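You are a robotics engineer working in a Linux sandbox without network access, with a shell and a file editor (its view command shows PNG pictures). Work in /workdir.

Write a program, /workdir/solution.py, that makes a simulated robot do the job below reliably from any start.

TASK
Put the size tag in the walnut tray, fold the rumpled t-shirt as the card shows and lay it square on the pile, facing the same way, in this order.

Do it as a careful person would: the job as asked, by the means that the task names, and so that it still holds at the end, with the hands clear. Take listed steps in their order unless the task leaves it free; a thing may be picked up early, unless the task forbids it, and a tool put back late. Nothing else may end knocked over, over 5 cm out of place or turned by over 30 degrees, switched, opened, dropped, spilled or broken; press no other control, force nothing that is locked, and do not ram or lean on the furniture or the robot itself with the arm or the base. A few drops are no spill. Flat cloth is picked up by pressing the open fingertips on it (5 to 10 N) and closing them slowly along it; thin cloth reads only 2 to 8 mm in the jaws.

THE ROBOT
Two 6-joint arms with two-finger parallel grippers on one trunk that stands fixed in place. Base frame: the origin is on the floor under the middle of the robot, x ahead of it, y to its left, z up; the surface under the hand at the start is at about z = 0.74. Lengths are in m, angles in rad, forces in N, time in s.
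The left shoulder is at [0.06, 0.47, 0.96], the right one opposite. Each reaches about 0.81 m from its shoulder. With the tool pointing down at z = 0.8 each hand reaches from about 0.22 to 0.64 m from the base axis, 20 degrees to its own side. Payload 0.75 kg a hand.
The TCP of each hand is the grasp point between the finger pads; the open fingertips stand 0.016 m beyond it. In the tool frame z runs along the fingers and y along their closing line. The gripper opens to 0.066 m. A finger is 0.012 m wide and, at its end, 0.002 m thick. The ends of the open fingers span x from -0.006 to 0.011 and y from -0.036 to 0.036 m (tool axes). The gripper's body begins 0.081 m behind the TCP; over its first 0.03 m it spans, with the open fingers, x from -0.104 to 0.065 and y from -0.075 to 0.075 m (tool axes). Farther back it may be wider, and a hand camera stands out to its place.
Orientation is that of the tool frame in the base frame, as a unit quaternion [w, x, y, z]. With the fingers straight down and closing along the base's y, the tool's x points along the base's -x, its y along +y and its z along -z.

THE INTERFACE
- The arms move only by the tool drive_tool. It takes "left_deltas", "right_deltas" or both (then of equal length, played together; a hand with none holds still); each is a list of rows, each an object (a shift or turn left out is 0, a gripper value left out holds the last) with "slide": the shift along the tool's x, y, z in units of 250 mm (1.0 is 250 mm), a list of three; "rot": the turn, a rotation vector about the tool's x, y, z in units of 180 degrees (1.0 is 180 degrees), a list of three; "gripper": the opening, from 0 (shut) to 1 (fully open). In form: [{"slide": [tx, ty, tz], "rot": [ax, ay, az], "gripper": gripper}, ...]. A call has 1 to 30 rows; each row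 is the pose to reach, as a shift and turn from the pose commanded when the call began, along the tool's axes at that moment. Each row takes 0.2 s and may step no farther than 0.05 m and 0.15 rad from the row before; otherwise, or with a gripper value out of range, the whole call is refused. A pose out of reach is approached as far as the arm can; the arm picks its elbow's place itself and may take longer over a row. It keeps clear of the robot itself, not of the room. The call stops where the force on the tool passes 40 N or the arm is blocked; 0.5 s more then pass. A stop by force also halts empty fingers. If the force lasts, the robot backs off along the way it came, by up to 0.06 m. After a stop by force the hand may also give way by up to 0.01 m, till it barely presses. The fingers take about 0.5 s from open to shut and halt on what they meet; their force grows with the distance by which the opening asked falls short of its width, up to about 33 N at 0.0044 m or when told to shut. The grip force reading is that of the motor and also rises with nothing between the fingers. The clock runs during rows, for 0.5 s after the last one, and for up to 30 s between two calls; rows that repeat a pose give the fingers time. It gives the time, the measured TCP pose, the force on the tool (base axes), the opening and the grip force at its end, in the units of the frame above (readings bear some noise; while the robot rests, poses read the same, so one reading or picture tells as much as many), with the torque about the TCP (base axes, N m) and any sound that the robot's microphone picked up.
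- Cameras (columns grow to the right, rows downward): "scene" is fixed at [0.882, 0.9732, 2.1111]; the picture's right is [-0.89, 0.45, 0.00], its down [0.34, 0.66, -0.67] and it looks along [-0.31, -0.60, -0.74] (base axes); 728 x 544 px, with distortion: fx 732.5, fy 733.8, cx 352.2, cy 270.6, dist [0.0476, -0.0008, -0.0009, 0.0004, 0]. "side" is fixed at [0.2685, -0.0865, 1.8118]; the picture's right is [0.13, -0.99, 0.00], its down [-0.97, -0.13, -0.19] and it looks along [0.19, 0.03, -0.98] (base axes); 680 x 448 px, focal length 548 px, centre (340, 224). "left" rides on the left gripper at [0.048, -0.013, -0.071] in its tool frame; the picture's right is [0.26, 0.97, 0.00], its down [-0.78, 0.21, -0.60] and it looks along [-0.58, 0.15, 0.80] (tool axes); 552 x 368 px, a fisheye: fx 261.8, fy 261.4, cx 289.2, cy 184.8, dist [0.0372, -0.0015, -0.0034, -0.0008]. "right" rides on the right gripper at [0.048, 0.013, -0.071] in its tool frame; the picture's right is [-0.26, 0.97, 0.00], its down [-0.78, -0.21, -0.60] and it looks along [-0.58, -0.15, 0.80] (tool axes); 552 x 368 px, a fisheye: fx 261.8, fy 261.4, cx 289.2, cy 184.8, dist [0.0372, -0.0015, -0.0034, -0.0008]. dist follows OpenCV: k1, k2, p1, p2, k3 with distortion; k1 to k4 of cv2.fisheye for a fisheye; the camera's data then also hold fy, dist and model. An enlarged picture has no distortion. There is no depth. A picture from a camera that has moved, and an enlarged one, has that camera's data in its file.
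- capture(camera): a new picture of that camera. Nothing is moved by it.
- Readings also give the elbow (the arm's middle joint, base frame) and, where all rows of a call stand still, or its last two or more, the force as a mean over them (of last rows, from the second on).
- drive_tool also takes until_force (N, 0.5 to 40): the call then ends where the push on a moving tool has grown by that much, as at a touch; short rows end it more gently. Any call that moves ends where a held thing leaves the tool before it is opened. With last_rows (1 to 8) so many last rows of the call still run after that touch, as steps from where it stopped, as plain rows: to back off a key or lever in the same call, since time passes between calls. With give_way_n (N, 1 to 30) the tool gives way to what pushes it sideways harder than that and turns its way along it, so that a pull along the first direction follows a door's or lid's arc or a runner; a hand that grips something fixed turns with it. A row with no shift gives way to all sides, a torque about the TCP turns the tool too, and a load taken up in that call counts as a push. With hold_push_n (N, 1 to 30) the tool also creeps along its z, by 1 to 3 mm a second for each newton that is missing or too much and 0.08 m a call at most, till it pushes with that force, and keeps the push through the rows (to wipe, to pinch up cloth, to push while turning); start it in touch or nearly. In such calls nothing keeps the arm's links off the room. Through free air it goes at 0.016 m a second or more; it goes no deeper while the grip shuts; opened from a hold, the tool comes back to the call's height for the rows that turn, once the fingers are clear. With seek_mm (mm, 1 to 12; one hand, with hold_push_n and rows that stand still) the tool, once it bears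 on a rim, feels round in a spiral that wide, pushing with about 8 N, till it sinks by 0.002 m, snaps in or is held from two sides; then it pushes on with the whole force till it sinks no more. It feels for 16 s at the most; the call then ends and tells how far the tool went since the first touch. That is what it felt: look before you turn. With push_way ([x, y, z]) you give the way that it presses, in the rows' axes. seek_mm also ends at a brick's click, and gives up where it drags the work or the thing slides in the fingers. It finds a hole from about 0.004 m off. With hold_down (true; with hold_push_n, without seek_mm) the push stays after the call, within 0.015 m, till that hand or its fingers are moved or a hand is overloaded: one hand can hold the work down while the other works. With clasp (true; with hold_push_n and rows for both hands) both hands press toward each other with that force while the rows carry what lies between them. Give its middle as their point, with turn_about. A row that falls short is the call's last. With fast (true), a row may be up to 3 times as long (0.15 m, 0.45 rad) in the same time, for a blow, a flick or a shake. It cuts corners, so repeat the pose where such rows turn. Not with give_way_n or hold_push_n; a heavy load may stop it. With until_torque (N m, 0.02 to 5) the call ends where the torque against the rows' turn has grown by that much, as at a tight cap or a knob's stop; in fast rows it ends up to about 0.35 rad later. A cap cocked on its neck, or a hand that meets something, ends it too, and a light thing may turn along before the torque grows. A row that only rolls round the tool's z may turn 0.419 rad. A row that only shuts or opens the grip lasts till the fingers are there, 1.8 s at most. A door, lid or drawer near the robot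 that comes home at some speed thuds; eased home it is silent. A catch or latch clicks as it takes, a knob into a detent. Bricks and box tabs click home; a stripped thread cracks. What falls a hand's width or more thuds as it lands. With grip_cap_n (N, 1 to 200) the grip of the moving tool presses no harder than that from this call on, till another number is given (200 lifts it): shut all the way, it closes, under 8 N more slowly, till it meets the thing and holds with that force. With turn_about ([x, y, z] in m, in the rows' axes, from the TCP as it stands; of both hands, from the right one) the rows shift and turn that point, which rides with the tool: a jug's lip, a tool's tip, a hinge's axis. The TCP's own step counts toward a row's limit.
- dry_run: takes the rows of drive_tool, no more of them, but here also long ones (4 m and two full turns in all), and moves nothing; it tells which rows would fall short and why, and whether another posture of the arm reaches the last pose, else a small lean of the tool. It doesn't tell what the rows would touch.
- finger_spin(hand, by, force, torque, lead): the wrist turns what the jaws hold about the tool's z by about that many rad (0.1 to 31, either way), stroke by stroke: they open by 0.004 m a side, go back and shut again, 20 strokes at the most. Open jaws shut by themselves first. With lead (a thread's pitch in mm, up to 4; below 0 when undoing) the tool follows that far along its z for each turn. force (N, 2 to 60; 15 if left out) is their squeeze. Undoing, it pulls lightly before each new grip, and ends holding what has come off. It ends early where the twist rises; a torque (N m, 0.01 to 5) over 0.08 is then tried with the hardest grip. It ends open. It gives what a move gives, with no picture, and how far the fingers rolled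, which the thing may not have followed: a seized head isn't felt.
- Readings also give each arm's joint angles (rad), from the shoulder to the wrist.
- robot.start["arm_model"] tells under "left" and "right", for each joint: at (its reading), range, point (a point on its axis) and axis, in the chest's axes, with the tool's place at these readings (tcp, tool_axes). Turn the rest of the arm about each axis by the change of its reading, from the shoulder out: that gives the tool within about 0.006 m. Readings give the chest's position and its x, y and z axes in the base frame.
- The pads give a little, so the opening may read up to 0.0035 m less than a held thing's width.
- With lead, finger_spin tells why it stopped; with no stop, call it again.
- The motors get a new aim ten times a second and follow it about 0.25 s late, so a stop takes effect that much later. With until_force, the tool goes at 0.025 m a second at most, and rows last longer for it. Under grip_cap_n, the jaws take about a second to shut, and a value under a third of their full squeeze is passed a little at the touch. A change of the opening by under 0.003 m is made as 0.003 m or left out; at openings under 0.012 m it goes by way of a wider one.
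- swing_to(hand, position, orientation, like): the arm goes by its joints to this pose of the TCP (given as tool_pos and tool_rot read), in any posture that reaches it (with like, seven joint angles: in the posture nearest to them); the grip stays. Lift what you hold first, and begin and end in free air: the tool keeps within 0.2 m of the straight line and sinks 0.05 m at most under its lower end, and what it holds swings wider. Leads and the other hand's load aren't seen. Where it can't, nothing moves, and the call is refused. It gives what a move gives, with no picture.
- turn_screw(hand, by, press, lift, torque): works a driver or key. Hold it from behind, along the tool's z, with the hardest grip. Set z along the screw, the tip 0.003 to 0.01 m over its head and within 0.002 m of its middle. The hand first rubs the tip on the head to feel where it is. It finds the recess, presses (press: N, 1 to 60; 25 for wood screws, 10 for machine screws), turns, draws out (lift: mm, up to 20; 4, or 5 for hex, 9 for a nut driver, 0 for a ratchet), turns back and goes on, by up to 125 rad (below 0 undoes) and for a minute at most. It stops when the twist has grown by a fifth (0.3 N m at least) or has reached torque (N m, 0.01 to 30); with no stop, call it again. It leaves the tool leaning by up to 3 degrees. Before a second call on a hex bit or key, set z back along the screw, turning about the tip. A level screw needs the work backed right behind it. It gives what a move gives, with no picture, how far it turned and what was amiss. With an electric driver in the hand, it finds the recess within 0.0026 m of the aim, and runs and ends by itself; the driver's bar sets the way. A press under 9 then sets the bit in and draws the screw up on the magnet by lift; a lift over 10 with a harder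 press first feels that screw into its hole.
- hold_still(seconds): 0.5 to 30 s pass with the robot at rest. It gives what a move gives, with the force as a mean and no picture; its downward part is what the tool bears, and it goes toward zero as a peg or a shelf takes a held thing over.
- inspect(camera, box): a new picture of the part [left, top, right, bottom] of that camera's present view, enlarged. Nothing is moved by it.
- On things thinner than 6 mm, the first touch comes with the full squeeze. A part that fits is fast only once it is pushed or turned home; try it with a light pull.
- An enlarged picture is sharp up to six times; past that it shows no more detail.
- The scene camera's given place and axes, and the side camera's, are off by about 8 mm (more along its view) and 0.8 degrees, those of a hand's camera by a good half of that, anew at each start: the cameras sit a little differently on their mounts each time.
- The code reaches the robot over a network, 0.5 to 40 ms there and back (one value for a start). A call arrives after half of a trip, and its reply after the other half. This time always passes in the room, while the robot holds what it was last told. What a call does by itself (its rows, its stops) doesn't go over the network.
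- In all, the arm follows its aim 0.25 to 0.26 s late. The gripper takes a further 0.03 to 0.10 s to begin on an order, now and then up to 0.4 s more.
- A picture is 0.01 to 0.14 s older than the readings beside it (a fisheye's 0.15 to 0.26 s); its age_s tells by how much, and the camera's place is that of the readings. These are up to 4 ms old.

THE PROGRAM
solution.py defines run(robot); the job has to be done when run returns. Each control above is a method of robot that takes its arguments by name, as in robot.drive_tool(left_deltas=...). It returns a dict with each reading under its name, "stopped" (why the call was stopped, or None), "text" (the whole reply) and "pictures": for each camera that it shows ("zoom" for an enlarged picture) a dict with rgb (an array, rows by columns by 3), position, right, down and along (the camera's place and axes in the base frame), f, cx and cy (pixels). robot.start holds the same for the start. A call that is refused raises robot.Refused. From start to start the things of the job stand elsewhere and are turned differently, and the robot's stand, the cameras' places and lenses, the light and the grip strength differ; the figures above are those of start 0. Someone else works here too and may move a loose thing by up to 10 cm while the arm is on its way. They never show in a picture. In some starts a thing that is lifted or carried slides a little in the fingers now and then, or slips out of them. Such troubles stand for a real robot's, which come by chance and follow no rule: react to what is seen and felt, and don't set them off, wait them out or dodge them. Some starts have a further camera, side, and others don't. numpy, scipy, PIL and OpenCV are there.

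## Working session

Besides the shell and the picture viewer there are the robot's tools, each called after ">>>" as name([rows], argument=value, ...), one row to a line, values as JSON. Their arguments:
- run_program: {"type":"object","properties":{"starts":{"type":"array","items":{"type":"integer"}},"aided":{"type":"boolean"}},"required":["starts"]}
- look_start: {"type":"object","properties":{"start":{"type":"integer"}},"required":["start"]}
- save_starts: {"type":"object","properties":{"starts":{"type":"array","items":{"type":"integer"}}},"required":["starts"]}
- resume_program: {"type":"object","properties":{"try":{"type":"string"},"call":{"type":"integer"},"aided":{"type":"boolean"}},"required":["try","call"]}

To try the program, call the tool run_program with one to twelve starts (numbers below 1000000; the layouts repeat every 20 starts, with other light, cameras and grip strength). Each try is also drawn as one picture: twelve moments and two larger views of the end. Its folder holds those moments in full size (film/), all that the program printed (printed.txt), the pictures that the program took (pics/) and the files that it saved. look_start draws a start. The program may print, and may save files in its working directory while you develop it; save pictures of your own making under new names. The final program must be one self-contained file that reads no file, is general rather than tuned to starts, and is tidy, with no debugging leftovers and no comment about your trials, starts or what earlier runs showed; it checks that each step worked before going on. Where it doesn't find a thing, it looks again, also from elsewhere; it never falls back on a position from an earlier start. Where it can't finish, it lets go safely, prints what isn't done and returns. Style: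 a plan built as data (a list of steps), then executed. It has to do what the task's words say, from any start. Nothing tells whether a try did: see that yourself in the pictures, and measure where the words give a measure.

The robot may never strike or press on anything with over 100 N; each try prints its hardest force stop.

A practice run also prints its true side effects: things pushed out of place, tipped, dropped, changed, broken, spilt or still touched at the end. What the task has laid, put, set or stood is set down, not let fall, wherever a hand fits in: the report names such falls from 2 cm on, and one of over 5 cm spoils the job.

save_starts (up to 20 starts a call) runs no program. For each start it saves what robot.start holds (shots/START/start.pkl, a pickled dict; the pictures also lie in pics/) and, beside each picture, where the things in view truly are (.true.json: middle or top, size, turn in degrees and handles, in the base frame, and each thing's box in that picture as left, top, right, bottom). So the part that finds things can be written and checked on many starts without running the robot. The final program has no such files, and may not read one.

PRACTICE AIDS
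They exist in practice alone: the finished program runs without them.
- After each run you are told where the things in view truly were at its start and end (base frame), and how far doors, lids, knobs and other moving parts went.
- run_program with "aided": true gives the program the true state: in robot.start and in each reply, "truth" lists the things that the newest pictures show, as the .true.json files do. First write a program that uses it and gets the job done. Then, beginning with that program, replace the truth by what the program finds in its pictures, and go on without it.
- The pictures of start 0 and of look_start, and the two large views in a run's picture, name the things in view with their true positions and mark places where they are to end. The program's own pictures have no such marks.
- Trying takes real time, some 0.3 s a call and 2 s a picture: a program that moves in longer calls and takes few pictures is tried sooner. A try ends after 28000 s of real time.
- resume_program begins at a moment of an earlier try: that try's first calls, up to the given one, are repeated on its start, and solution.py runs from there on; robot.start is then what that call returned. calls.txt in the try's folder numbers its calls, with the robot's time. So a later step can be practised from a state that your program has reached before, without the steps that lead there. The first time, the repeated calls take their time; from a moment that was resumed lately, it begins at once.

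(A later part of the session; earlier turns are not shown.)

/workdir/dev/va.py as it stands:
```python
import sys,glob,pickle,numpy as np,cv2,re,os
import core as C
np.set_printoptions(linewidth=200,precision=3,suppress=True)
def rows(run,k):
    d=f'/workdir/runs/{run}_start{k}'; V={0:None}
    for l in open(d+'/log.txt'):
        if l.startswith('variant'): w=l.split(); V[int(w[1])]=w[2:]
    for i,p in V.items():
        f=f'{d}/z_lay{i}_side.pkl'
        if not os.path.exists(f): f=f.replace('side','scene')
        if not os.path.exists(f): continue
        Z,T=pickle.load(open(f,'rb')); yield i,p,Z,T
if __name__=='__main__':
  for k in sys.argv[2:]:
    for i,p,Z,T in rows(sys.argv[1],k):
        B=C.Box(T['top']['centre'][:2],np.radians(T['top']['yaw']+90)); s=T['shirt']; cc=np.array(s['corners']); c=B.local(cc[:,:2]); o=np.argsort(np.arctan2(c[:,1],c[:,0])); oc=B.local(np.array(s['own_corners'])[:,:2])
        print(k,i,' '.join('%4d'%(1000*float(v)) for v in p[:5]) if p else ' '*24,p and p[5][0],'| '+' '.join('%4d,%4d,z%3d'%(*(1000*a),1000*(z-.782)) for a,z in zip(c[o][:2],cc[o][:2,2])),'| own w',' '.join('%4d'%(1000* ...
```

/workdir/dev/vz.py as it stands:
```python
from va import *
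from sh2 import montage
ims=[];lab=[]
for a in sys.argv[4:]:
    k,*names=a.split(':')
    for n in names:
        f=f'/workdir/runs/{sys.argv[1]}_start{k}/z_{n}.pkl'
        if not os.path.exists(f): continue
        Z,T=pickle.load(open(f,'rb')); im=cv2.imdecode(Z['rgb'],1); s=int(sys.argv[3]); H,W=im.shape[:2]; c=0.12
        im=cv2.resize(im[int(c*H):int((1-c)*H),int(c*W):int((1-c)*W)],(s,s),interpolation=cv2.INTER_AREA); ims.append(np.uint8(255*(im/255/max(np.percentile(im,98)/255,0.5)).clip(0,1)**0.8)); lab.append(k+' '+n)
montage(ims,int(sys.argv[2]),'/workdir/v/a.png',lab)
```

```bash
cd /workdir/dev; grep -n "^FACES" parts_026/60_things.py; python3 dig.py 027 spread,hem,side,lay 168 177 179 | cut -c1-420
```

```text
167:FACES = [Face(k * np.pi / 2, PILE_SIZE[k % 2] / 2, 4.0) for k in range(4)] + [Face(-0.66, 0.105, 1.5), Face(np.pi - 0.62, 0.105, 0.5)]
027_start168 
 spread@147 shirt .15 .03 None None v08_spread T top .843 p2.9/8.6 lifted True .002 .004 d2.4/3.4 shirt .94 .07 .286 -.057 -170.7 -.356 .179 .002 -11 -10 -11 -26 -49 v09_spread T top .773 FAIL 
 spread@184 p3.8/4.6 lifted True .003 .003 d3.4/2.6 shirt .94 .09 .180 .007 174.9 -.418 .002 .002 -6 -24 -27 -43 -68 v10_spread T top .772 OK 
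 hem@222 p2.6/7.0 lifted True .002 .002 d2.4/2.2 shirt .93 .04 .320 -.006 -178.3 -.207 -.015 .001 0 1 -17 -24 -38 v11_hem T top .772 OK 
 side@247 seam -.1 -.034 -.189 p6.0/3.8 p4.8 lifted True .004 .004 d4.3/4.8 shirt .90 .08 .355 .028 -89.9 -.227 -.223 .003 -8 5 -11 -19 -29 v12_side T top .774 FAIL 
 spread@299 p3.6/3.6 lifted True .002 .002 d1.9/1.9 shirt .92 .09 .213 -.004 177.1 -.414 -.095 .005 -12 -26 -43 -67 -89 v13_spread T top .775 OK 
 hem@341 p2.4/3.1 lifted True .002 .003 d2.4/3.1 shirt .78 .47 .297 .036 161.0 -.195 -.639 .027 -14 -33 -75 -88 -101 v14_hem T top .794 FAIL 
 spread@366 p3.4/0.0 p2.4 lifted True .003 .002 d2.6/2.2 shirt .90 .09 .192 -.007 -172.8 -.424 -.350 .040 -46 -44 -30 -59 -92 v15_spread T top .783 FAIL 
 spread@410 p3.6/4.1 lifted True .002 .003 d2.4/1.9 shirt .34 .92 None None v16_spread T top .78 FAIL 
 spread@442 p2.9/3.1 lifted True .003 .003 d2.9/2.9 shirt .52 .97 None None v17_spread T top .788 FAIL 
 spread@464 p2.9/4.1 lifted True .003 .004 d2.4/3.8 shirt .93 .04 .241 -.058 -168.7 -.396 .118 .003 -43 -48 -48 -57 -73 v18_spread T top .783 FAIL CRASH Traceback most recent call last File "/workdir/dev/bench.py" line 32 in bench C.run S.r ~~~~~^^^^^ File "/workdir/dev/core.py" line 1542 in run TRACE "step" step.key scene.body.state "clock" ~~~~~^^^^^^^^^^^^^^^^^^^^^^^^^^^^^^^^^^^^^^^^^^^^^ File "/workdir/dev/bench.
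027_start177 
 spread@76 shirt .18 .10 None None v05_spread T top .843 p2.4/3.5 lifted True .002 .003 d2.2/3.3 shirt .94 .04 .344 -.090 -165.6 -.352 .233 .001 -3 -9 -47 -46 -47 v06_spread T top .774 FAIL 
 spread@111 p4.6/3.3 lifted True .003 .003 d3.3/2.6 shirt .83 .14 .243 .016 179.1 -.400 .072 .001 -29 -10 -15 -16 -16 v07_spread T top .767 FAIL 
 spread@145 p3.3/3.5 lifted True .003 .003 d3.3/3.1 shirt .92 .06 .236 .013 177.3 -.410 -.028 .002 -20 -12 -16 -19 -24 v08_spread T top .767 FAIL 
 spread@179 p4.6/4.0 lifted True .004 .003 d3.7/2.9 shirt .90 .07 .239 -.008 177.6 -.418 -.051 .003 -21 -44 -38 -44 -51 v09_spread T top .77 OK 
 hem@214 p0.0/3.3 p4.4 lifted True .004 .003 d4.4/3.1 shirt .95 .04 .320 -.019 -174.9 -.218 .082 .002 -8 -3 -25 -36 -45 v10_hem T top .782 OK 
 side@246 seam -.1 -.034 -.208 p7.7/4.6 lifted True .006 .004 d6.6/4.4 shirt .92 .05 .366 .031 -83.5 -.231 -.036 .003 -15 -8 -15 -19 -32 v11_side T top .773 FAIL 
 spread@283 p3.5/2.9 lifted True .003 .003 d3.1/2.6 shirt .89 .19 .247 -.017 -175.0 -.430 -.094 .004 -16 -30 -68 -94 -116 v12_spread T top .778 FAIL 
 spread@328 p3.1/4.4 lifted True .003 .002 d2.6/2.0 shirt .71 .21 .246 .012 -174.6 -.406 .085 .003 -27 -7 -10 -10 -8 v13_spread T top .778 FAIL 
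 spread@361 p3.5/4.2 lifted True .004 .003 d3.3/3.1 shirt .87 .11 .237 .010 179.5 -.413 .002 .002 -28 -39 -37 -34 -36 v14_spread T top .772 OK 
 hem@394 p3.7/3.1 lifted True .004 .001 d3.5/1.3 shirt .87 .11 .306 -.007 -178.1 -.222 .066 .002 -1 8 -9 -17 -26 v15_hem T top .776 OK 
 side@419 seam -.1 -.041 -.206 p6.4/4.4 lifted True .005 .004 d4.6/3.3 shirt .90 .02 .367 .023 -85.1 -.234 -.016 .001 -11 10 -5 -14 -21 v16_side T top .775 FAIL CRASH Traceback most recent call last File "/workdir/dev/bench.py" line 32 in bench C.run S.r ~~~~~^^^^^ File "/workdir/dev/core.py" line 1542 in run TRACE "step" step.key scene.body.state "clock" ~~~~~^^^^^^^^^^^^^^^^^^^^^^^^^^^^^^^^^^^^^^^^^^^^^ File "/work
027_start179 
 spread@91 shirt .14 .02 None None v05_spread T top .843 p2.2/8.4 lifted True .002 .004 d1.9/4.0 shirt .95 .03 .385 -.066 -169.2 -.329 .103 .004 -7 -2 -5 -19 -32 v06_spread T top .771 FAIL 
 spread@130 p4.0/2.5 lifted True .003 .003 d3.3/2.4 shirt .95 .03 .287 .006 178.2 -.412 -.048 .002 -7 -14 -24 -32 -41 v07_spread T top .768 OK 
 hem@163 p3.2/4.6 lifted True .002 .004 d1.9/4.3 shirt .87 .08 .372 -.003 -179.0 -.206 .016 .001 -1 -1 -12 -17 -17 v08_hem T top .772 OK 
 side@188 seam -.1 -.034 -.192 p6.7/2.9 p4.8 lifted True .005 .004 d4.8/4.3 shirt .88 .13 .378 .024 -91.8 -.226 -.117 .002 -8 -3 -14 -23 -35 v09_side T top .78 OK 
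 lay@292 shirt .88 .04 .376 .026 -92.2 -.225 -.096 .002 -7 -2 -11 -21 -32 v14_lay T top .78 along -.108 .106 seam .088 -.048 -.218 p4.5/3.6 p5.3 lifted True .004 .005 d3.7/4.8 laid .95 .04 .500 -.120 -13.3 narrow .003 .006 1.078 .049 v15_lay T top .827 FAIL shirt .50 .95 None None v17_lay T top .827
```

```bash
cd /workdir/dev; python3 sh2.py 027 spread,hem,side 6 168 177; cat parts/36_shirt.py
```

```text
# ---------------------------------------------------------------- the shirt

# The shirt's own frame: its origin is the back of the neck, "along" runs from the hem up, "across" to the left of that.
HEM, HALF_WIDTH, COLLAR_TIP = -0.415, 0.155, (0.0135, 0.054)
PRINT_MIDDLE = vec(-0.11, 0)
PRINT = [  # the signpost and its caption: along from and to, across from and to, how white
    (-0.165, -0.1455, -0.049, 0.049, 0.75),
    (-0.14, -0.132, -0.017, 0.017, 1),
    (-0.132, -0.0565, -0.004, 0.004, 1),
    (-0.1065, -0.0875, -0.0235, 0.036, 1),
    (-0.084, -0.063, -0.037, 0.0235, 1),
]


def print_model(points):
    """How white the print is at these points of the shirt's own frame."""
    along, across = np.moveaxis(points, -1, 0)
    depths = [np.minimum(np.minimum(along - a, b - along), np.minimum(across - c, d - across)) for a, b, c, d, _ in PRINT]
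    return np.max([white[4] * np.clip(0.5 + depth / 0.005, 0, 1) for depth, white in zip(depths, PRINT)], axis=0)


def find_print(chart, mask):
    """The shirt's own frame as its print tells it, how well the print matches, and how much it is distorted."""
    grid = chart.grid
    green = np.median(chart.green[mask])
    ink = np.float32(np.clip((0.85 * green - chart.green) / (0.6 * green), 0, 1) * (grid.distance(mask) < -0.006))
    ink = cv2.GaussianBlur(ink, (0, 0), 0.001 / grid.cell)
    middle = np.unravel_index(cv2.blur(ink, (int(0.12 / grid.cell),) * 2).argmax(), ink.shape)
    reach = int(0.08 / grid.cell)
    crop = tuple(slice(max(i - 2 * reach, 0), i + 2 * reach) for i in middle)
    offsets = np.dstack(np.mgrid[-reach : reach + 1, -reach : reach + 1]) * grid.cell
    best = (-np.inf, None, None)
    for angle in np.arange(0, 2 * np.pi, np.pi / 30):
        model = print_model(Box((0, 0), angle).local(offsets) + PRINT_MIDDLE)
        match = cv2.filter2D(ink[crop], -1, np.float32(model - 0.3), borderType=cv2.BORDER_CONSTANT)
        if match.max() > best[0]:
            best = (match.max(), grid.xy[crop][np.unravel_index(match.argmax(), match.shape)], angle)
    points = Grid((-0.064, 0.062), (-0.058, 0.059)).xy.reshape(-1, 2)
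    model = print_model(points + PRINT_MIDDLE)
    upright = Box(best[1], best[2]).axes

    def seen(x):
        return grid.read(ink, best[1] + 0.05 * x[:2] + points @ (np.eye(2) + x[2:].reshape(2, 2)) @ upright)

    x = least_squares(lambda x: np.r_[seen(x - 1) - model, 6 * (x[2:] - 1)], np.ones(6), diff_step=0.01, max_nfev=20).x - 1
    (a, b), (c, d) = np.eye(2) + x[2:].reshape(2, 2)
    frame = Box(best[1] + 0.05 * x[:2], wrap(best[2] + np.arctan2(b - c, a + d)))
    match = float(unit(seen(x) - seen(x).mean()) @ unit(model - model.mean()))
    return Box(frame.world(*-PRINT_MIDDLE), frame.angle), match, float(max(abs(a - 1), abs(d - 1), abs(b + c)))


class Shirt:
    """The shirt as it lies just now. Its frame is None unless the print shows."""

    def __init__(self, chart, mask):
        self.grid, self.mask, self.outline = chart.grid, mask, chart.grid.outline(mask)
        frame, self.match, self.distortion = find_print(chart, mask)
        self.frame = frame if self.match > 0.65 else None
        footprint = self.grid.blobs(self.grid.opened(chart.footprint & (self.grid.distance(mask) < 0.005), 0.002))
        self.tips = find_tips(self.grid, footprint[0] if footprint else mask)

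    def __repr__(self):  # DEV
        try:  # DEV
            more = self.frame and (np.round(self.lower_edge(), 4), [round(1000 * self.extent(w)[1]) for w in (-0.08, 0, 0.08, 0.1, 0.12)])  # DEV
        except Failed:  # DEV
            more = "narrow"  # DEV
        return f"Shirt({self.match:.2f} {self.distortion:.2f} {self.frame} {more})"  # DEV

    def covers(self, along, across):
        return bool((self.grid.read(self.mask, self.frame.world(along, across)) > 0.5).all())

    def extent(self, across):
        """From where to where the cloth reaches along the line at this distance from the middle."""
        along = np.arange(-0.5, 0.1, 0.001)
        along = along[self.grid.read(self.mask, self.frame.world(along, across)) > 0.5]
        if len(along) == 0:
            raise Failed("the shirt is not spread")
        return along[0], along[-1]

    def lower_edge(self, width=0.07):
        """The hem or fold across from the collar: its place, its slope, and how far it strays from straight."""
        across = np.linspace(-width, width, 19)
        along = np.array([self.extent(a)[0] for a in across])
        slope, place = np.polyfit(across, along, 1)
        return place, slope, np.abs(along - slope * across - place).max()

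    def collar_tip(self, side):
        points, usual = self.frame.local(self.outline), vec(COLLAR_TIP[0], side * COLLAR_TIP[1])
        near = points[np.linalg.norm(points - usual, axis=1) < 0.025]
        return near[np.argmax(near @ (1, 0.2 * side))] if len(near) else usual

    def shoulder(self, side, across):
        """A spot just inside the shoulder's edge."""
        tip = self.collar_tip(side)
        across = tip[1] + side * (across - COLLAR_TIP[1])
        return self.frame.world(min(self.extent(across)[1], tip[0] - 0.012) - 0.018, across)
```

View /workdir/v/a.png

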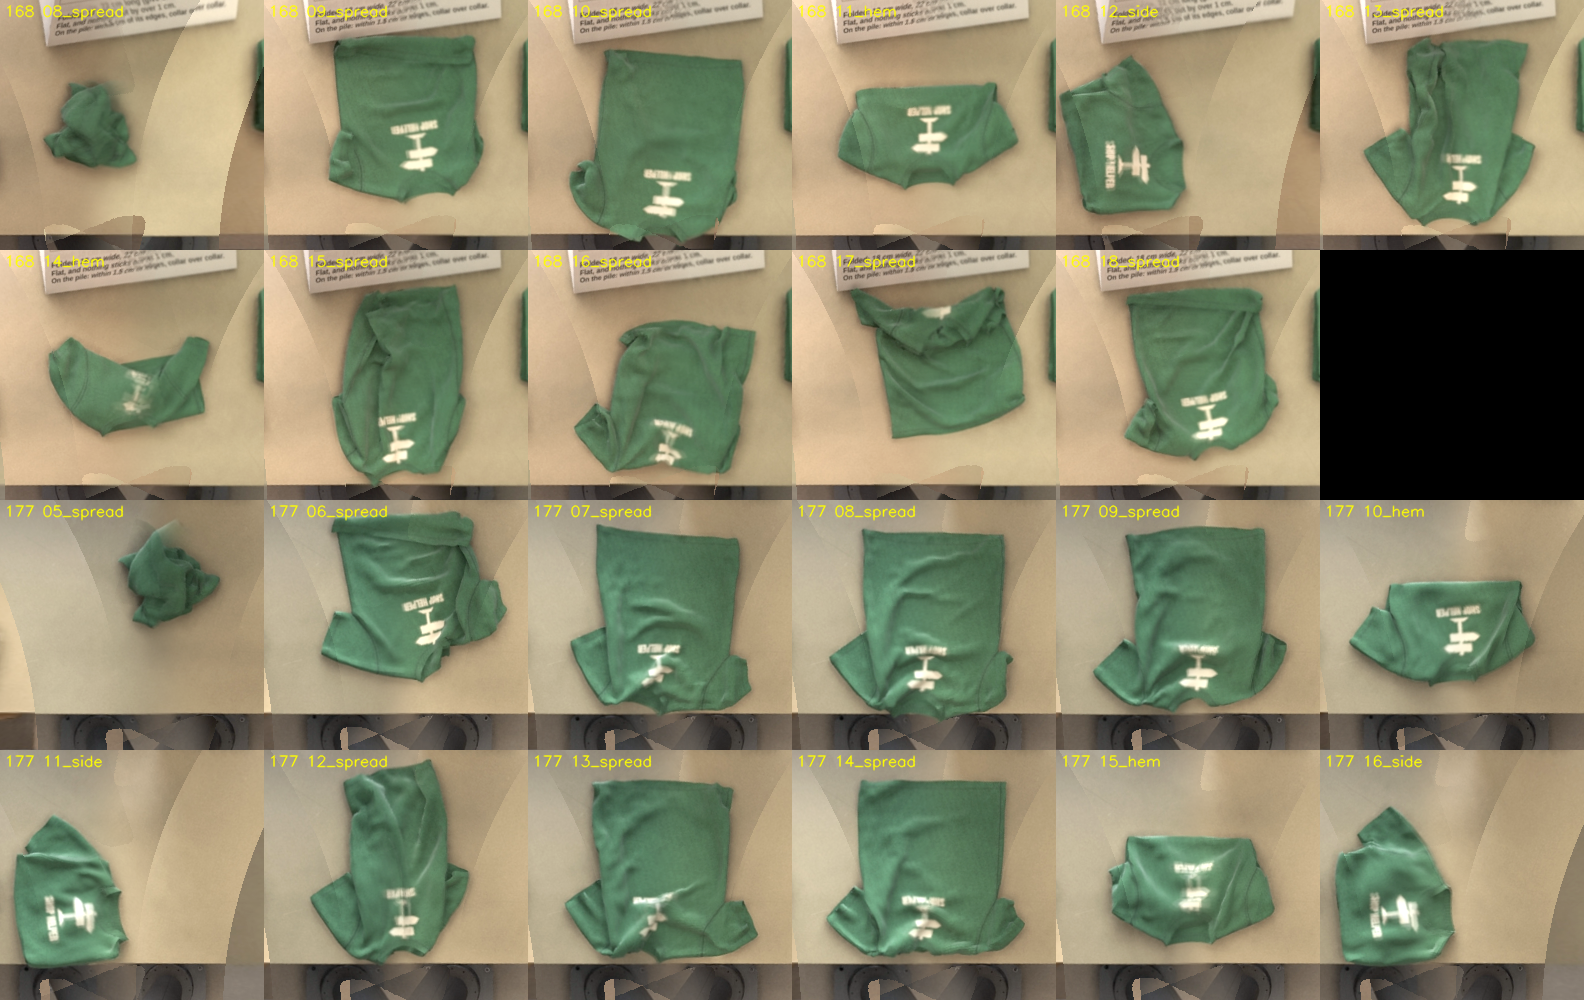

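```bash
cd /workdir/dev; python3 dig.py 027 spread,hem,side,lay 160 162 164 165 170 171 172 176 178 | sed -E 's/lifted True [^d]*//g; s/v[0-9]+_[a-z]+ T top//g' | cut -c1-260; python3 sh2.py 027 spread 7 162 165 170 178
```

```text
027_start160 
 spread@88 shirt .16 .02 None None  .824 p5.1/3.0 d2.4/3.0 shirt .95 .06 .320 -.055 -170.9 -.363 .185 .001 -11 -8 -15 -26 -44  .773 FAIL 
 spread@117 p4.2/4.2 d3.5/2.9 shirt .95 .06 .225 .004 177.0 -.423 .011 .001 -13 -21 -29 -34 -43  .772 OK 
 hem@155 p2.7/3.0 d2.6/2.2 shirt .93 .05 .331 -.010 -178.1 -.201 -.005 .002 3 11 12 8 -5  .768 OK 
 side@179 seam -.1 -.034 -.185 p3.4/4.2 p7.5 d3.5/3.7 shirt .89 .04 .361 .019 -85.4 -.217 -.025 .003 -10 18 18 15 -19  .772 OK 
 lay@275 shirt .93 .06 .359 .019 -86.5 -.218 -.050 .003 -8 7 16 13 -14  .772 along -.100 .100 seam .088 -.034 -.199 p3.8/4.8 p6.7 d3.5/4.3 laid .95 .05 .496 -.126 -17.5 narrow -.002 .009 4.244 .017  .825 OK
027_start162 
 spread@71 shirt .18 .09 None None  .843 p3.2/4.1 d2.7/3.5 shirt .93 .06 .340 -.018 -169.8 -.339 .097 .003 -8 -4 -20 -29 -41  .77 FAIL 
 spread@111 p4.6/2.7 d3.8/2.4 shirt .92 .04 .214 .049 176.6 -.416 .003 .003 -13 -35 -36 -45 -53  .768 FAIL 
 spread@144 p4.3/3.0 d3.5/2.4 shirt .93 .05 .197 .047 173.3 -.418 .016 .001 -15 -49 -62 -68 -76  .77 OK 
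 hem@183 p2.4/2.4 d2.4/2.2 shirt .87 .08 .324 .047 179.4 -.208 .005 .003 4 7 -14 -24 -36  .782 OK 
 side@208 seam -.1 -.034 -.189 p3.8/4.3 p3.2 p4.1 d3.8/3.8 shirt .88 .03 .356 .016 -84.5 -.223 .087 .007 -7 12 0 -9 -16  .775 OK 
 lay@301 shirt .93 .05 .354 .017 -85.8 -.223 .075 .005 -7 9 -1 -10 -16  .775 along -.107 .105 seam .088 -.044 -.196 p3.5/5.9 p4.6 d4.1/5.1 laid .94 .04 .507 -.105 -5.9 narrow .006 .010 -2.843 .027  .821 OK
027_start164 
 spread@86 shirt .49 .93 None None  .843 p2.3/5.5 d2.3/3.5 shirt .92 .04 .365 -.054 -168.8 -.359 .133 .002 -6 -3 -11 -21 -31  .775 FAIL 
 spread@120 p3.5/3.5 d2.9/2.0 shirt .94 .05 .286 -.006 -179.9 -.410 .019 .002 -6 -16 -27 -35 -41  .782 OK 
 hem@151 p3.2/2.6 d3.2/2.0 shirt .90 .11 .366 .014 174.6 -.205 -.018 .001 8 8 -15 -21 -27  .782 OK 
 side@176 seam -.1 -.034 -.185 p5.5/5.5 <note 192.8 ['the left forearm leant on something, up to 5 N']> d5.5/3.8 shirt .92 .05 .396 .023 -83.3 -.210 .033 .001 -2 10 15 14 14  .769 OK 
 lay@306 shirt .89 .06 .398 -.029 -79.3 -.209 .032 .002 -30 -21 10 10 11  .776 along -.102 .102 seam .088 -.034 -.186 p6.1/5.5 d4.9/4.1 laid .95 .03 .413 -.115 2.6 narrow -.004 -.003 1.297 .014  .829 OK
027_start165 
 spread@76 shirt .56 .88 None None  .843 p3.1/3.7 d2.9/3.1 shirt .93 .05 .343 -.081 -167.8 -.347 .167 .001 -6 -11 -49 -50 -51  .773 FAIL 
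 spread@111 p2.9/3.1 d2.4/2.0 shirt .90 .08 .214 .033 173.6 -.411 -.000 .001 -23 -34 -45 -41 -39  .773 FAIL 
 spread@151 p3.5/4.0 d3.3/2.0 shirt .87 .04 .198 .005 172.6 -.411 -.049 .001 -22 -46 -53 -59 -64  .773 OK 
 hem@186 p2.9/2.6 d2.4/2.4 shirt .92 .05 .320 -.013 -176.3 -.205 .046 .002 6 9 -2 -3 -4  .782 OK 
 side@211 seam -.1 -.034 -.193 p3.3/4.8 p4.8 d4.4/4.4 shirt .92 .03 .356 .026 -84.8 -.220 .018 .002 -1 12 -2 -9 -9  .776 OK 
 lay@305 shirt .94 .06 .353 .026 -86.3 -.220 -.003 .002 1 13 -1 -9 -12  .776 along -.102 .102 seam .088 -.037 -.199 p4.4/4.8 d3.7/4.4 laid .95 .02 .506 -.123 -14.4 narrow -.000 .009 .330 .012  .821 OK
027_start170 
 spread@89 shirt .17 .06 None None  .843 p3.1/5.0 drive_tool 119.3 stopped in row 19 (left hand): the force on the tool passed its limit at 40 N (the readings are> d!2.7/4.3 shirt .92 .07 .411 -.107 -161.1 -.326 .206 .003 -3 -16 -45 -49 -57  .779 FAIL 
 spread@132 p3.4/3.4 d2.9/2.5 shirt .84 .14 .293 .036 174.4 -.400 .001 .002 -16 -58 -72 -59 -50  .785 FAIL 
 spread@172 p3.9/2.9 d3.4/2.9 shirt .26 .11 None None  .775 FAIL 
 spread@205 p3.9/4.2 drive_tool 226.0 stopped in row 19 (left hand): the force on the tool passed its limit at 40 N (the readings are> d!3.4/3.9 shirt .68 .75 .604 -.101 -81.3 -.232 -.098 .009 84 64 74 -196 -213  .804 FAIL 
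 spread@236 PRINT Trying to spread the shirt the cloth lies out of reach. shirt .43 .31 None None  .804 FAIL 
 spread@240 p4.2/4.1 d2.9/3.9 shirt .94 .09 .318 -.026 -174.8 -.395 .055 .002 -17 -14 -20 -28 -37  .774 OK 
 hem@270 p2.7/2.7 d2.7/2.0 shirt .93 .11 .373 .003 179.1 -.194 -.012 .002 29 29 22 18 16  .776 OK 
 side@296 seam -.1 -.034 -.178 p6.9/6.4 <note 317.0 ['the left forearm leant on something, up to 6 N']> d5.0/4.3 shirt .94 .05 .378 .022 -89.5 -.196 -.021 .003 -4 31 25 23 24  .768 OK 
 lay@396 shirt .93 .05 .377 .022 -90.2 -.197 -.016 .003 -3 16 24 22 20  .768 along -.087 .091 seam .088 -.034 -.181 p6.2/5.6 d4.6/4.3 laid .95 .00 .511 -.105 -5.0 narrow -.003 .005 -1.369 .008  .828 OK
027_start171 
 spread@69 shirt .50 1.00 None None  .843 p6.7/8.2 d4.9/2.9 shirt .95 .08 .331 .050 172.8 -.339 -.091 .001 -6 -3 -7 -17 -26  .778 FAIL 
 spread@101 p3.7/2.8 d3.2/2.7 shirt .94 .06 .194 -.002 179.9 -.421 .020 .001 -7 -11 -11 -17 -23  .763 OK 
 hem@133 p3.2/3.3 d3.3/3.3 shirt .93 .04 .329 -.010 -175.4 -.201 .067 .001 -3 14 22 22 22  .771 OK 
 side@157 seam -.1 -.034 -.189 p4.0/4.4 d3.6/3.6 shirt .92 .06 .360 .033 -84.6 -.211 -.009 .002 -7 7 6 4 -2  .778 OK 
 lay@241 shirt .93 .05 .359 .035 -85.5 -.210 -.011 .002 -3 6 4 3 -4  .778 along -.098 .099 seam .088 -.034 -.193 p4.3/4.9 d3.6/4.2 laid .95 .06 .508 -.129 -12.2 narrow .004 .004 -3.664 .013  .827 OK
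027_start172 
 spread@87 shirt .24 .21 None None  .843 p3.2/6.2 d3.0/4.6 shirt .93 .07 .322 -.027 -175.0 -.341 .173 .002 -10 -9 -18 -25 -33  .779 FAIL 
 spread@121 p4.6/3.4 d3.7/1.8 shirt .94 .07 .227 .005 179.2 -.412 -.010 .004 -10 -18 -23 -37 -44  .772 OK 
 hem@152 p3.7/0.0 p3.8 d3.5/4.0 shirt .93 .09 .328 .004 -177.2 -.199 .015 .001 1 6 12 13 12  .773 OK 
 side@187 seam -.1 -.034 -.183 p6.7/6.1 d4.2/5.6 shirt .93 .05 .360 .027 -85.9 -.204 .008 .003 10 21 17 16 16  .769 OK 
 lay@270 shirt .94 .05 .358 .027 -87.0 -.204 -.012 .002 12 21 16 15 12  .769 along -.091 .094 seam .088 -.034 -.187 p5.6/6.7 d4.8/5.3 laid .95 .03 .482 -.120 -11.4 narrow -.007 .006 -3.251 .009  .82 OK
027_start176 
 spread@87 shirt .18 .04 None None  .843 p6.9/4.4 d2.8/3.7 shirt .93 .11 .310 -.022 -177.8 -.345 .075 .001 -9 -9 -14 -21 -28  .777 FAIL 
 spread@126 p4.1/2.8 d3.5/2.1 shirt .94 .12 .196 -.004 -179.5 -.418 .038 .001 -12 -22 -23 -29 -38  .767 OK 
 hem@163 p3.2/2.3 d3.2/2.3 shirt .94 .07 .335 -.003 -179.6 -.206 .011 .001 5 7 -8 -16 -24  .783 OK 
 side@187 seam -.1 -.034 -.188 p6.0/5.5 d5.5/4.6 shirt .93 .03 .360 .029 -86.4 -.211 -.017 .002 3 10 1 -4 -9  .773 OK 
 lay@250 shirt .94 .05 .360 .030 -87.1 -.210 -.025 .002 5 9 -1 -8 -12  .773 along -.097 .098 seam .088 -.034 -.192 p3.5/6.2 p8.0 d3.7/4.8 laid .95 .01 .511 -.138 -17.8 narrow -.001 .005 2.042 .009  .819 OK
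027_start178 
 spread@89 shirt .41 .97 None None  .843 p2.8/3.7 d2.5/3.1 shirt .92 .05 .356 -.103 -163.8 -.343 .238 .001 -6 -15 -49 -47 -50  .774 FAIL 
 spread@124 p4.0/3.7 d3.4/3.4 shirt .89 .10 .231 .040 173.3 -.409 -.032 .002 -11 -40 -45 -42 -40  .773 FAIL 
 spread@170 p3.4/3.1 d3.1/2.5 shirt .60 .30 None None  .778 FAIL 
 spread@204 p3.4/3.4 d3.1/3.4 shirt .36 .02 None None  .795 FAIL 
 spread@226 p2.8/3.4 d2.5/3.4 shirt .94 .10 .273 -.028 -175.9 -.401 .061 .002 -16 -16 -29 -33 -44  .767 OK 
 hem@249 p2.2/3.1 d2.2/1.5 shirt .95 .09 .332 .000 -177.6 -.197 .043 .000 19 26 26 22 19  .771 OK 
 side@274 seam -.1 -.034 -.185 p6.8/5.9 d5.0/5.0 shirt .94 .06 .362 .032 -85.9 -.200 .036 .002 21 37 38 36 35  .77 OK 
 lay@371 shirt .95 .06 .359 .034 -86.6 -.200 .024 .002 23 29 37 36 34  .77 along -.081 .087 seam .088 -.034 -.180 p5.3/5.0 d4.7/4.7 laid .96 .03 .492 -.122 -14.5 narrow -.013 .012 .047 .013  .824 OK
```

View /workdir/v/a.png

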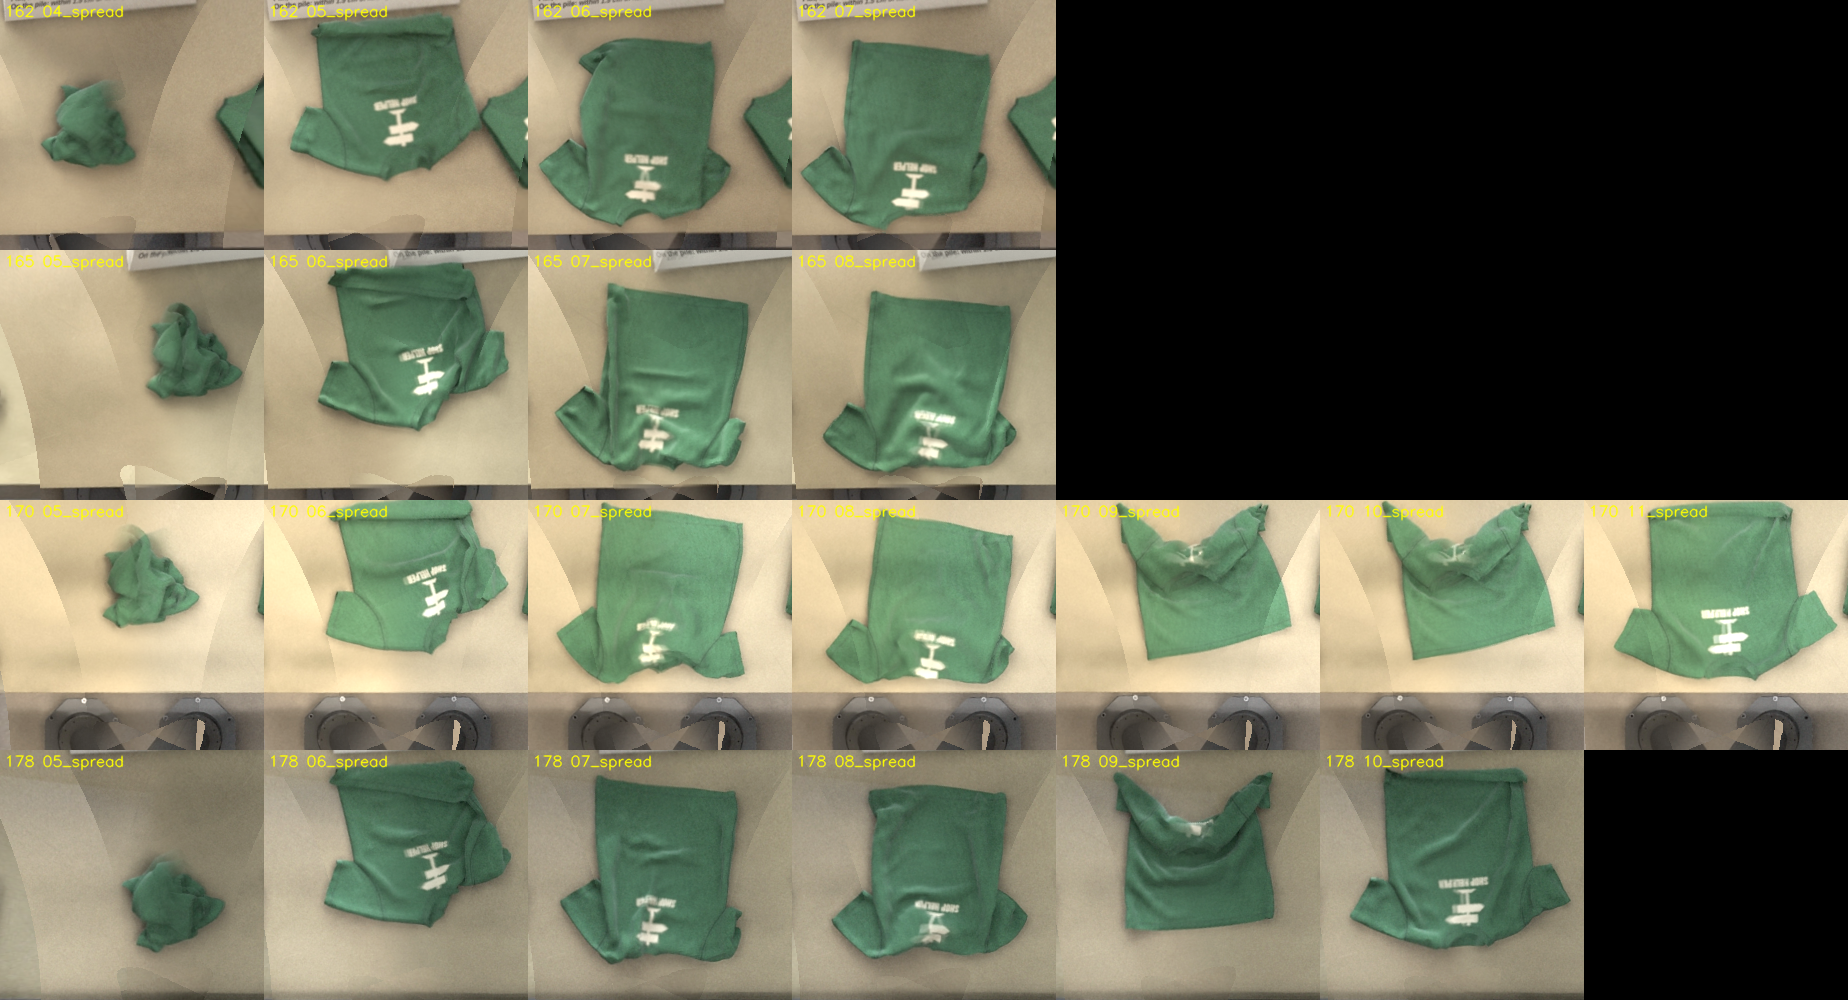

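```bash
cd /workdir/dev; cat sh2.py; python3 sh2.py 027 hem,side 6 160 162 164 165 170 171 172 176 178 179; cp /workdir/v/a.png /workdir/v/b.png; python3 vz.py 027 3 520 179:laid_side:laid_scene:end_side
```

```text
"""sheets of the saved views of bench runs"""
import pickle,glob,sys,os,numpy as np,cv2,core as C
from cam import montage
from t_map import rgb_of,flip,pix
def load(f):
    V,T=pickle.load(open(f,'rb'))
    for v in V: v.rgb=cv2.imdecode(v.rgb,1)
    return V,T
_E={}
def eyes_of(r):
    if r not in _E:
        f=f'/workdir/runs/{r}/eyes.pk'
        if not os.path.exists(f):
            V,T=load(glob.glob(f'/workdir/runs/{r}/v01_*.pkl')[0]); pickle.dump({h:C.Eye([v for v in V if v.hand==h]) for h in C.HANDS},open(f,'wb'))
        _E[r]=pickle.load(open(f,'rb'))
    return _E[r]
def files(r,names): return [f for f in sorted(glob.glob(f'/workdir/runs/{r}/v*.pkl')) if any(n in os.path.basename(f) for n in names)]
def bright(im): return np.clip(im.astype(float)**0.85*2.6,0,255).astype(np.uint8)
def tile(r,f,g=None,z=0.745):
    V,T=load(f); g=g or C.Grid((0.17,0.72),(-0.28,0.3),0.0022); return bright(flip(rgb_of(g,V,eyes_of(r),z)))
def rows(run,ks,names,cols,g=None,z=0.745,pad=True):
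    ims=[];lab=[]
    for k in ks:
        r=f'{run}_start{k}'; F=files(r,names)
        for f in F: ims.append(tile(r,f,g,z)); lab.append(f'{k} {os.path.basename(f)[1:-4]}')
        while pad and len(ims)%cols: ims.append(np.zeros((4,4,3),np.uint8)); lab.append('')
    montage(ims,cols,'/workdir/v/a.png',lab)
def rectified(v,c,size=0.17,n=330):
    place,axes=v.arm.camera(v); d=C.unit(c-place); r=C.unit(np.cross(d,[0,0,1])); u=np.cross(d,r); a,b=np.meshgrid(np.linspace(-size,size,n),np.linspace(-size*.85,size*.85,int(n*.85)))
    p=v.pixels(c+a[...,None]*r+b[...,None]*u).astype(np.float32); return bright(cv2.remap(v.rgb,p[...,0],p[...,1],cv2.INTER_CUBIC))
def packets(run,ks,which=('lay',),cols=6):
    """each look at the packet on the pile, from above in the top shirt's true frame"""
    ims=[];lab=[]
    for k in ks:
        r=f'{run}_start{k}'
        for f in files(r,which):
            V,T=load(f)
            if 'shirt' not in T or np.linalg.norm(np.subtract(T['shirt']['centre'],T['top']['centre'])[:2])>0.09: continue
            B=C.Box(T['top']['centre'][:2],np.radians(T['top']['yaw']+90),(0.229,0.189)); g=C.Grid((-0.16,0.16),(-0.15,0.15),0.0011); g.xy=B.world(g.xy[...,0],g.xy[...,1])
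            V=sorted(V,key=lambda v:-g.sample(v,v.rgb,0.795,eyes_of(r)[v.hand].field)[1][40:-40,40:-40].mean())[:1]
            ims.append(bright(flip(rgb_of(g,V,eyes_of(r),0.795)))); lab.append(f"{k} {os.path.basename(f)[1:-4]} {T['shirt']['top_z']}")
    montage(ims,cols,'/workdir/v/a.png',lab)
if __name__=='__main__':
    if sys.argv[2]=='packets': packets(sys.argv[1],sys.argv[3:])
    else: rows(sys.argv[1],sys.argv[4:],sys.argv[2].split(','),int(sys.argv[3]))
```

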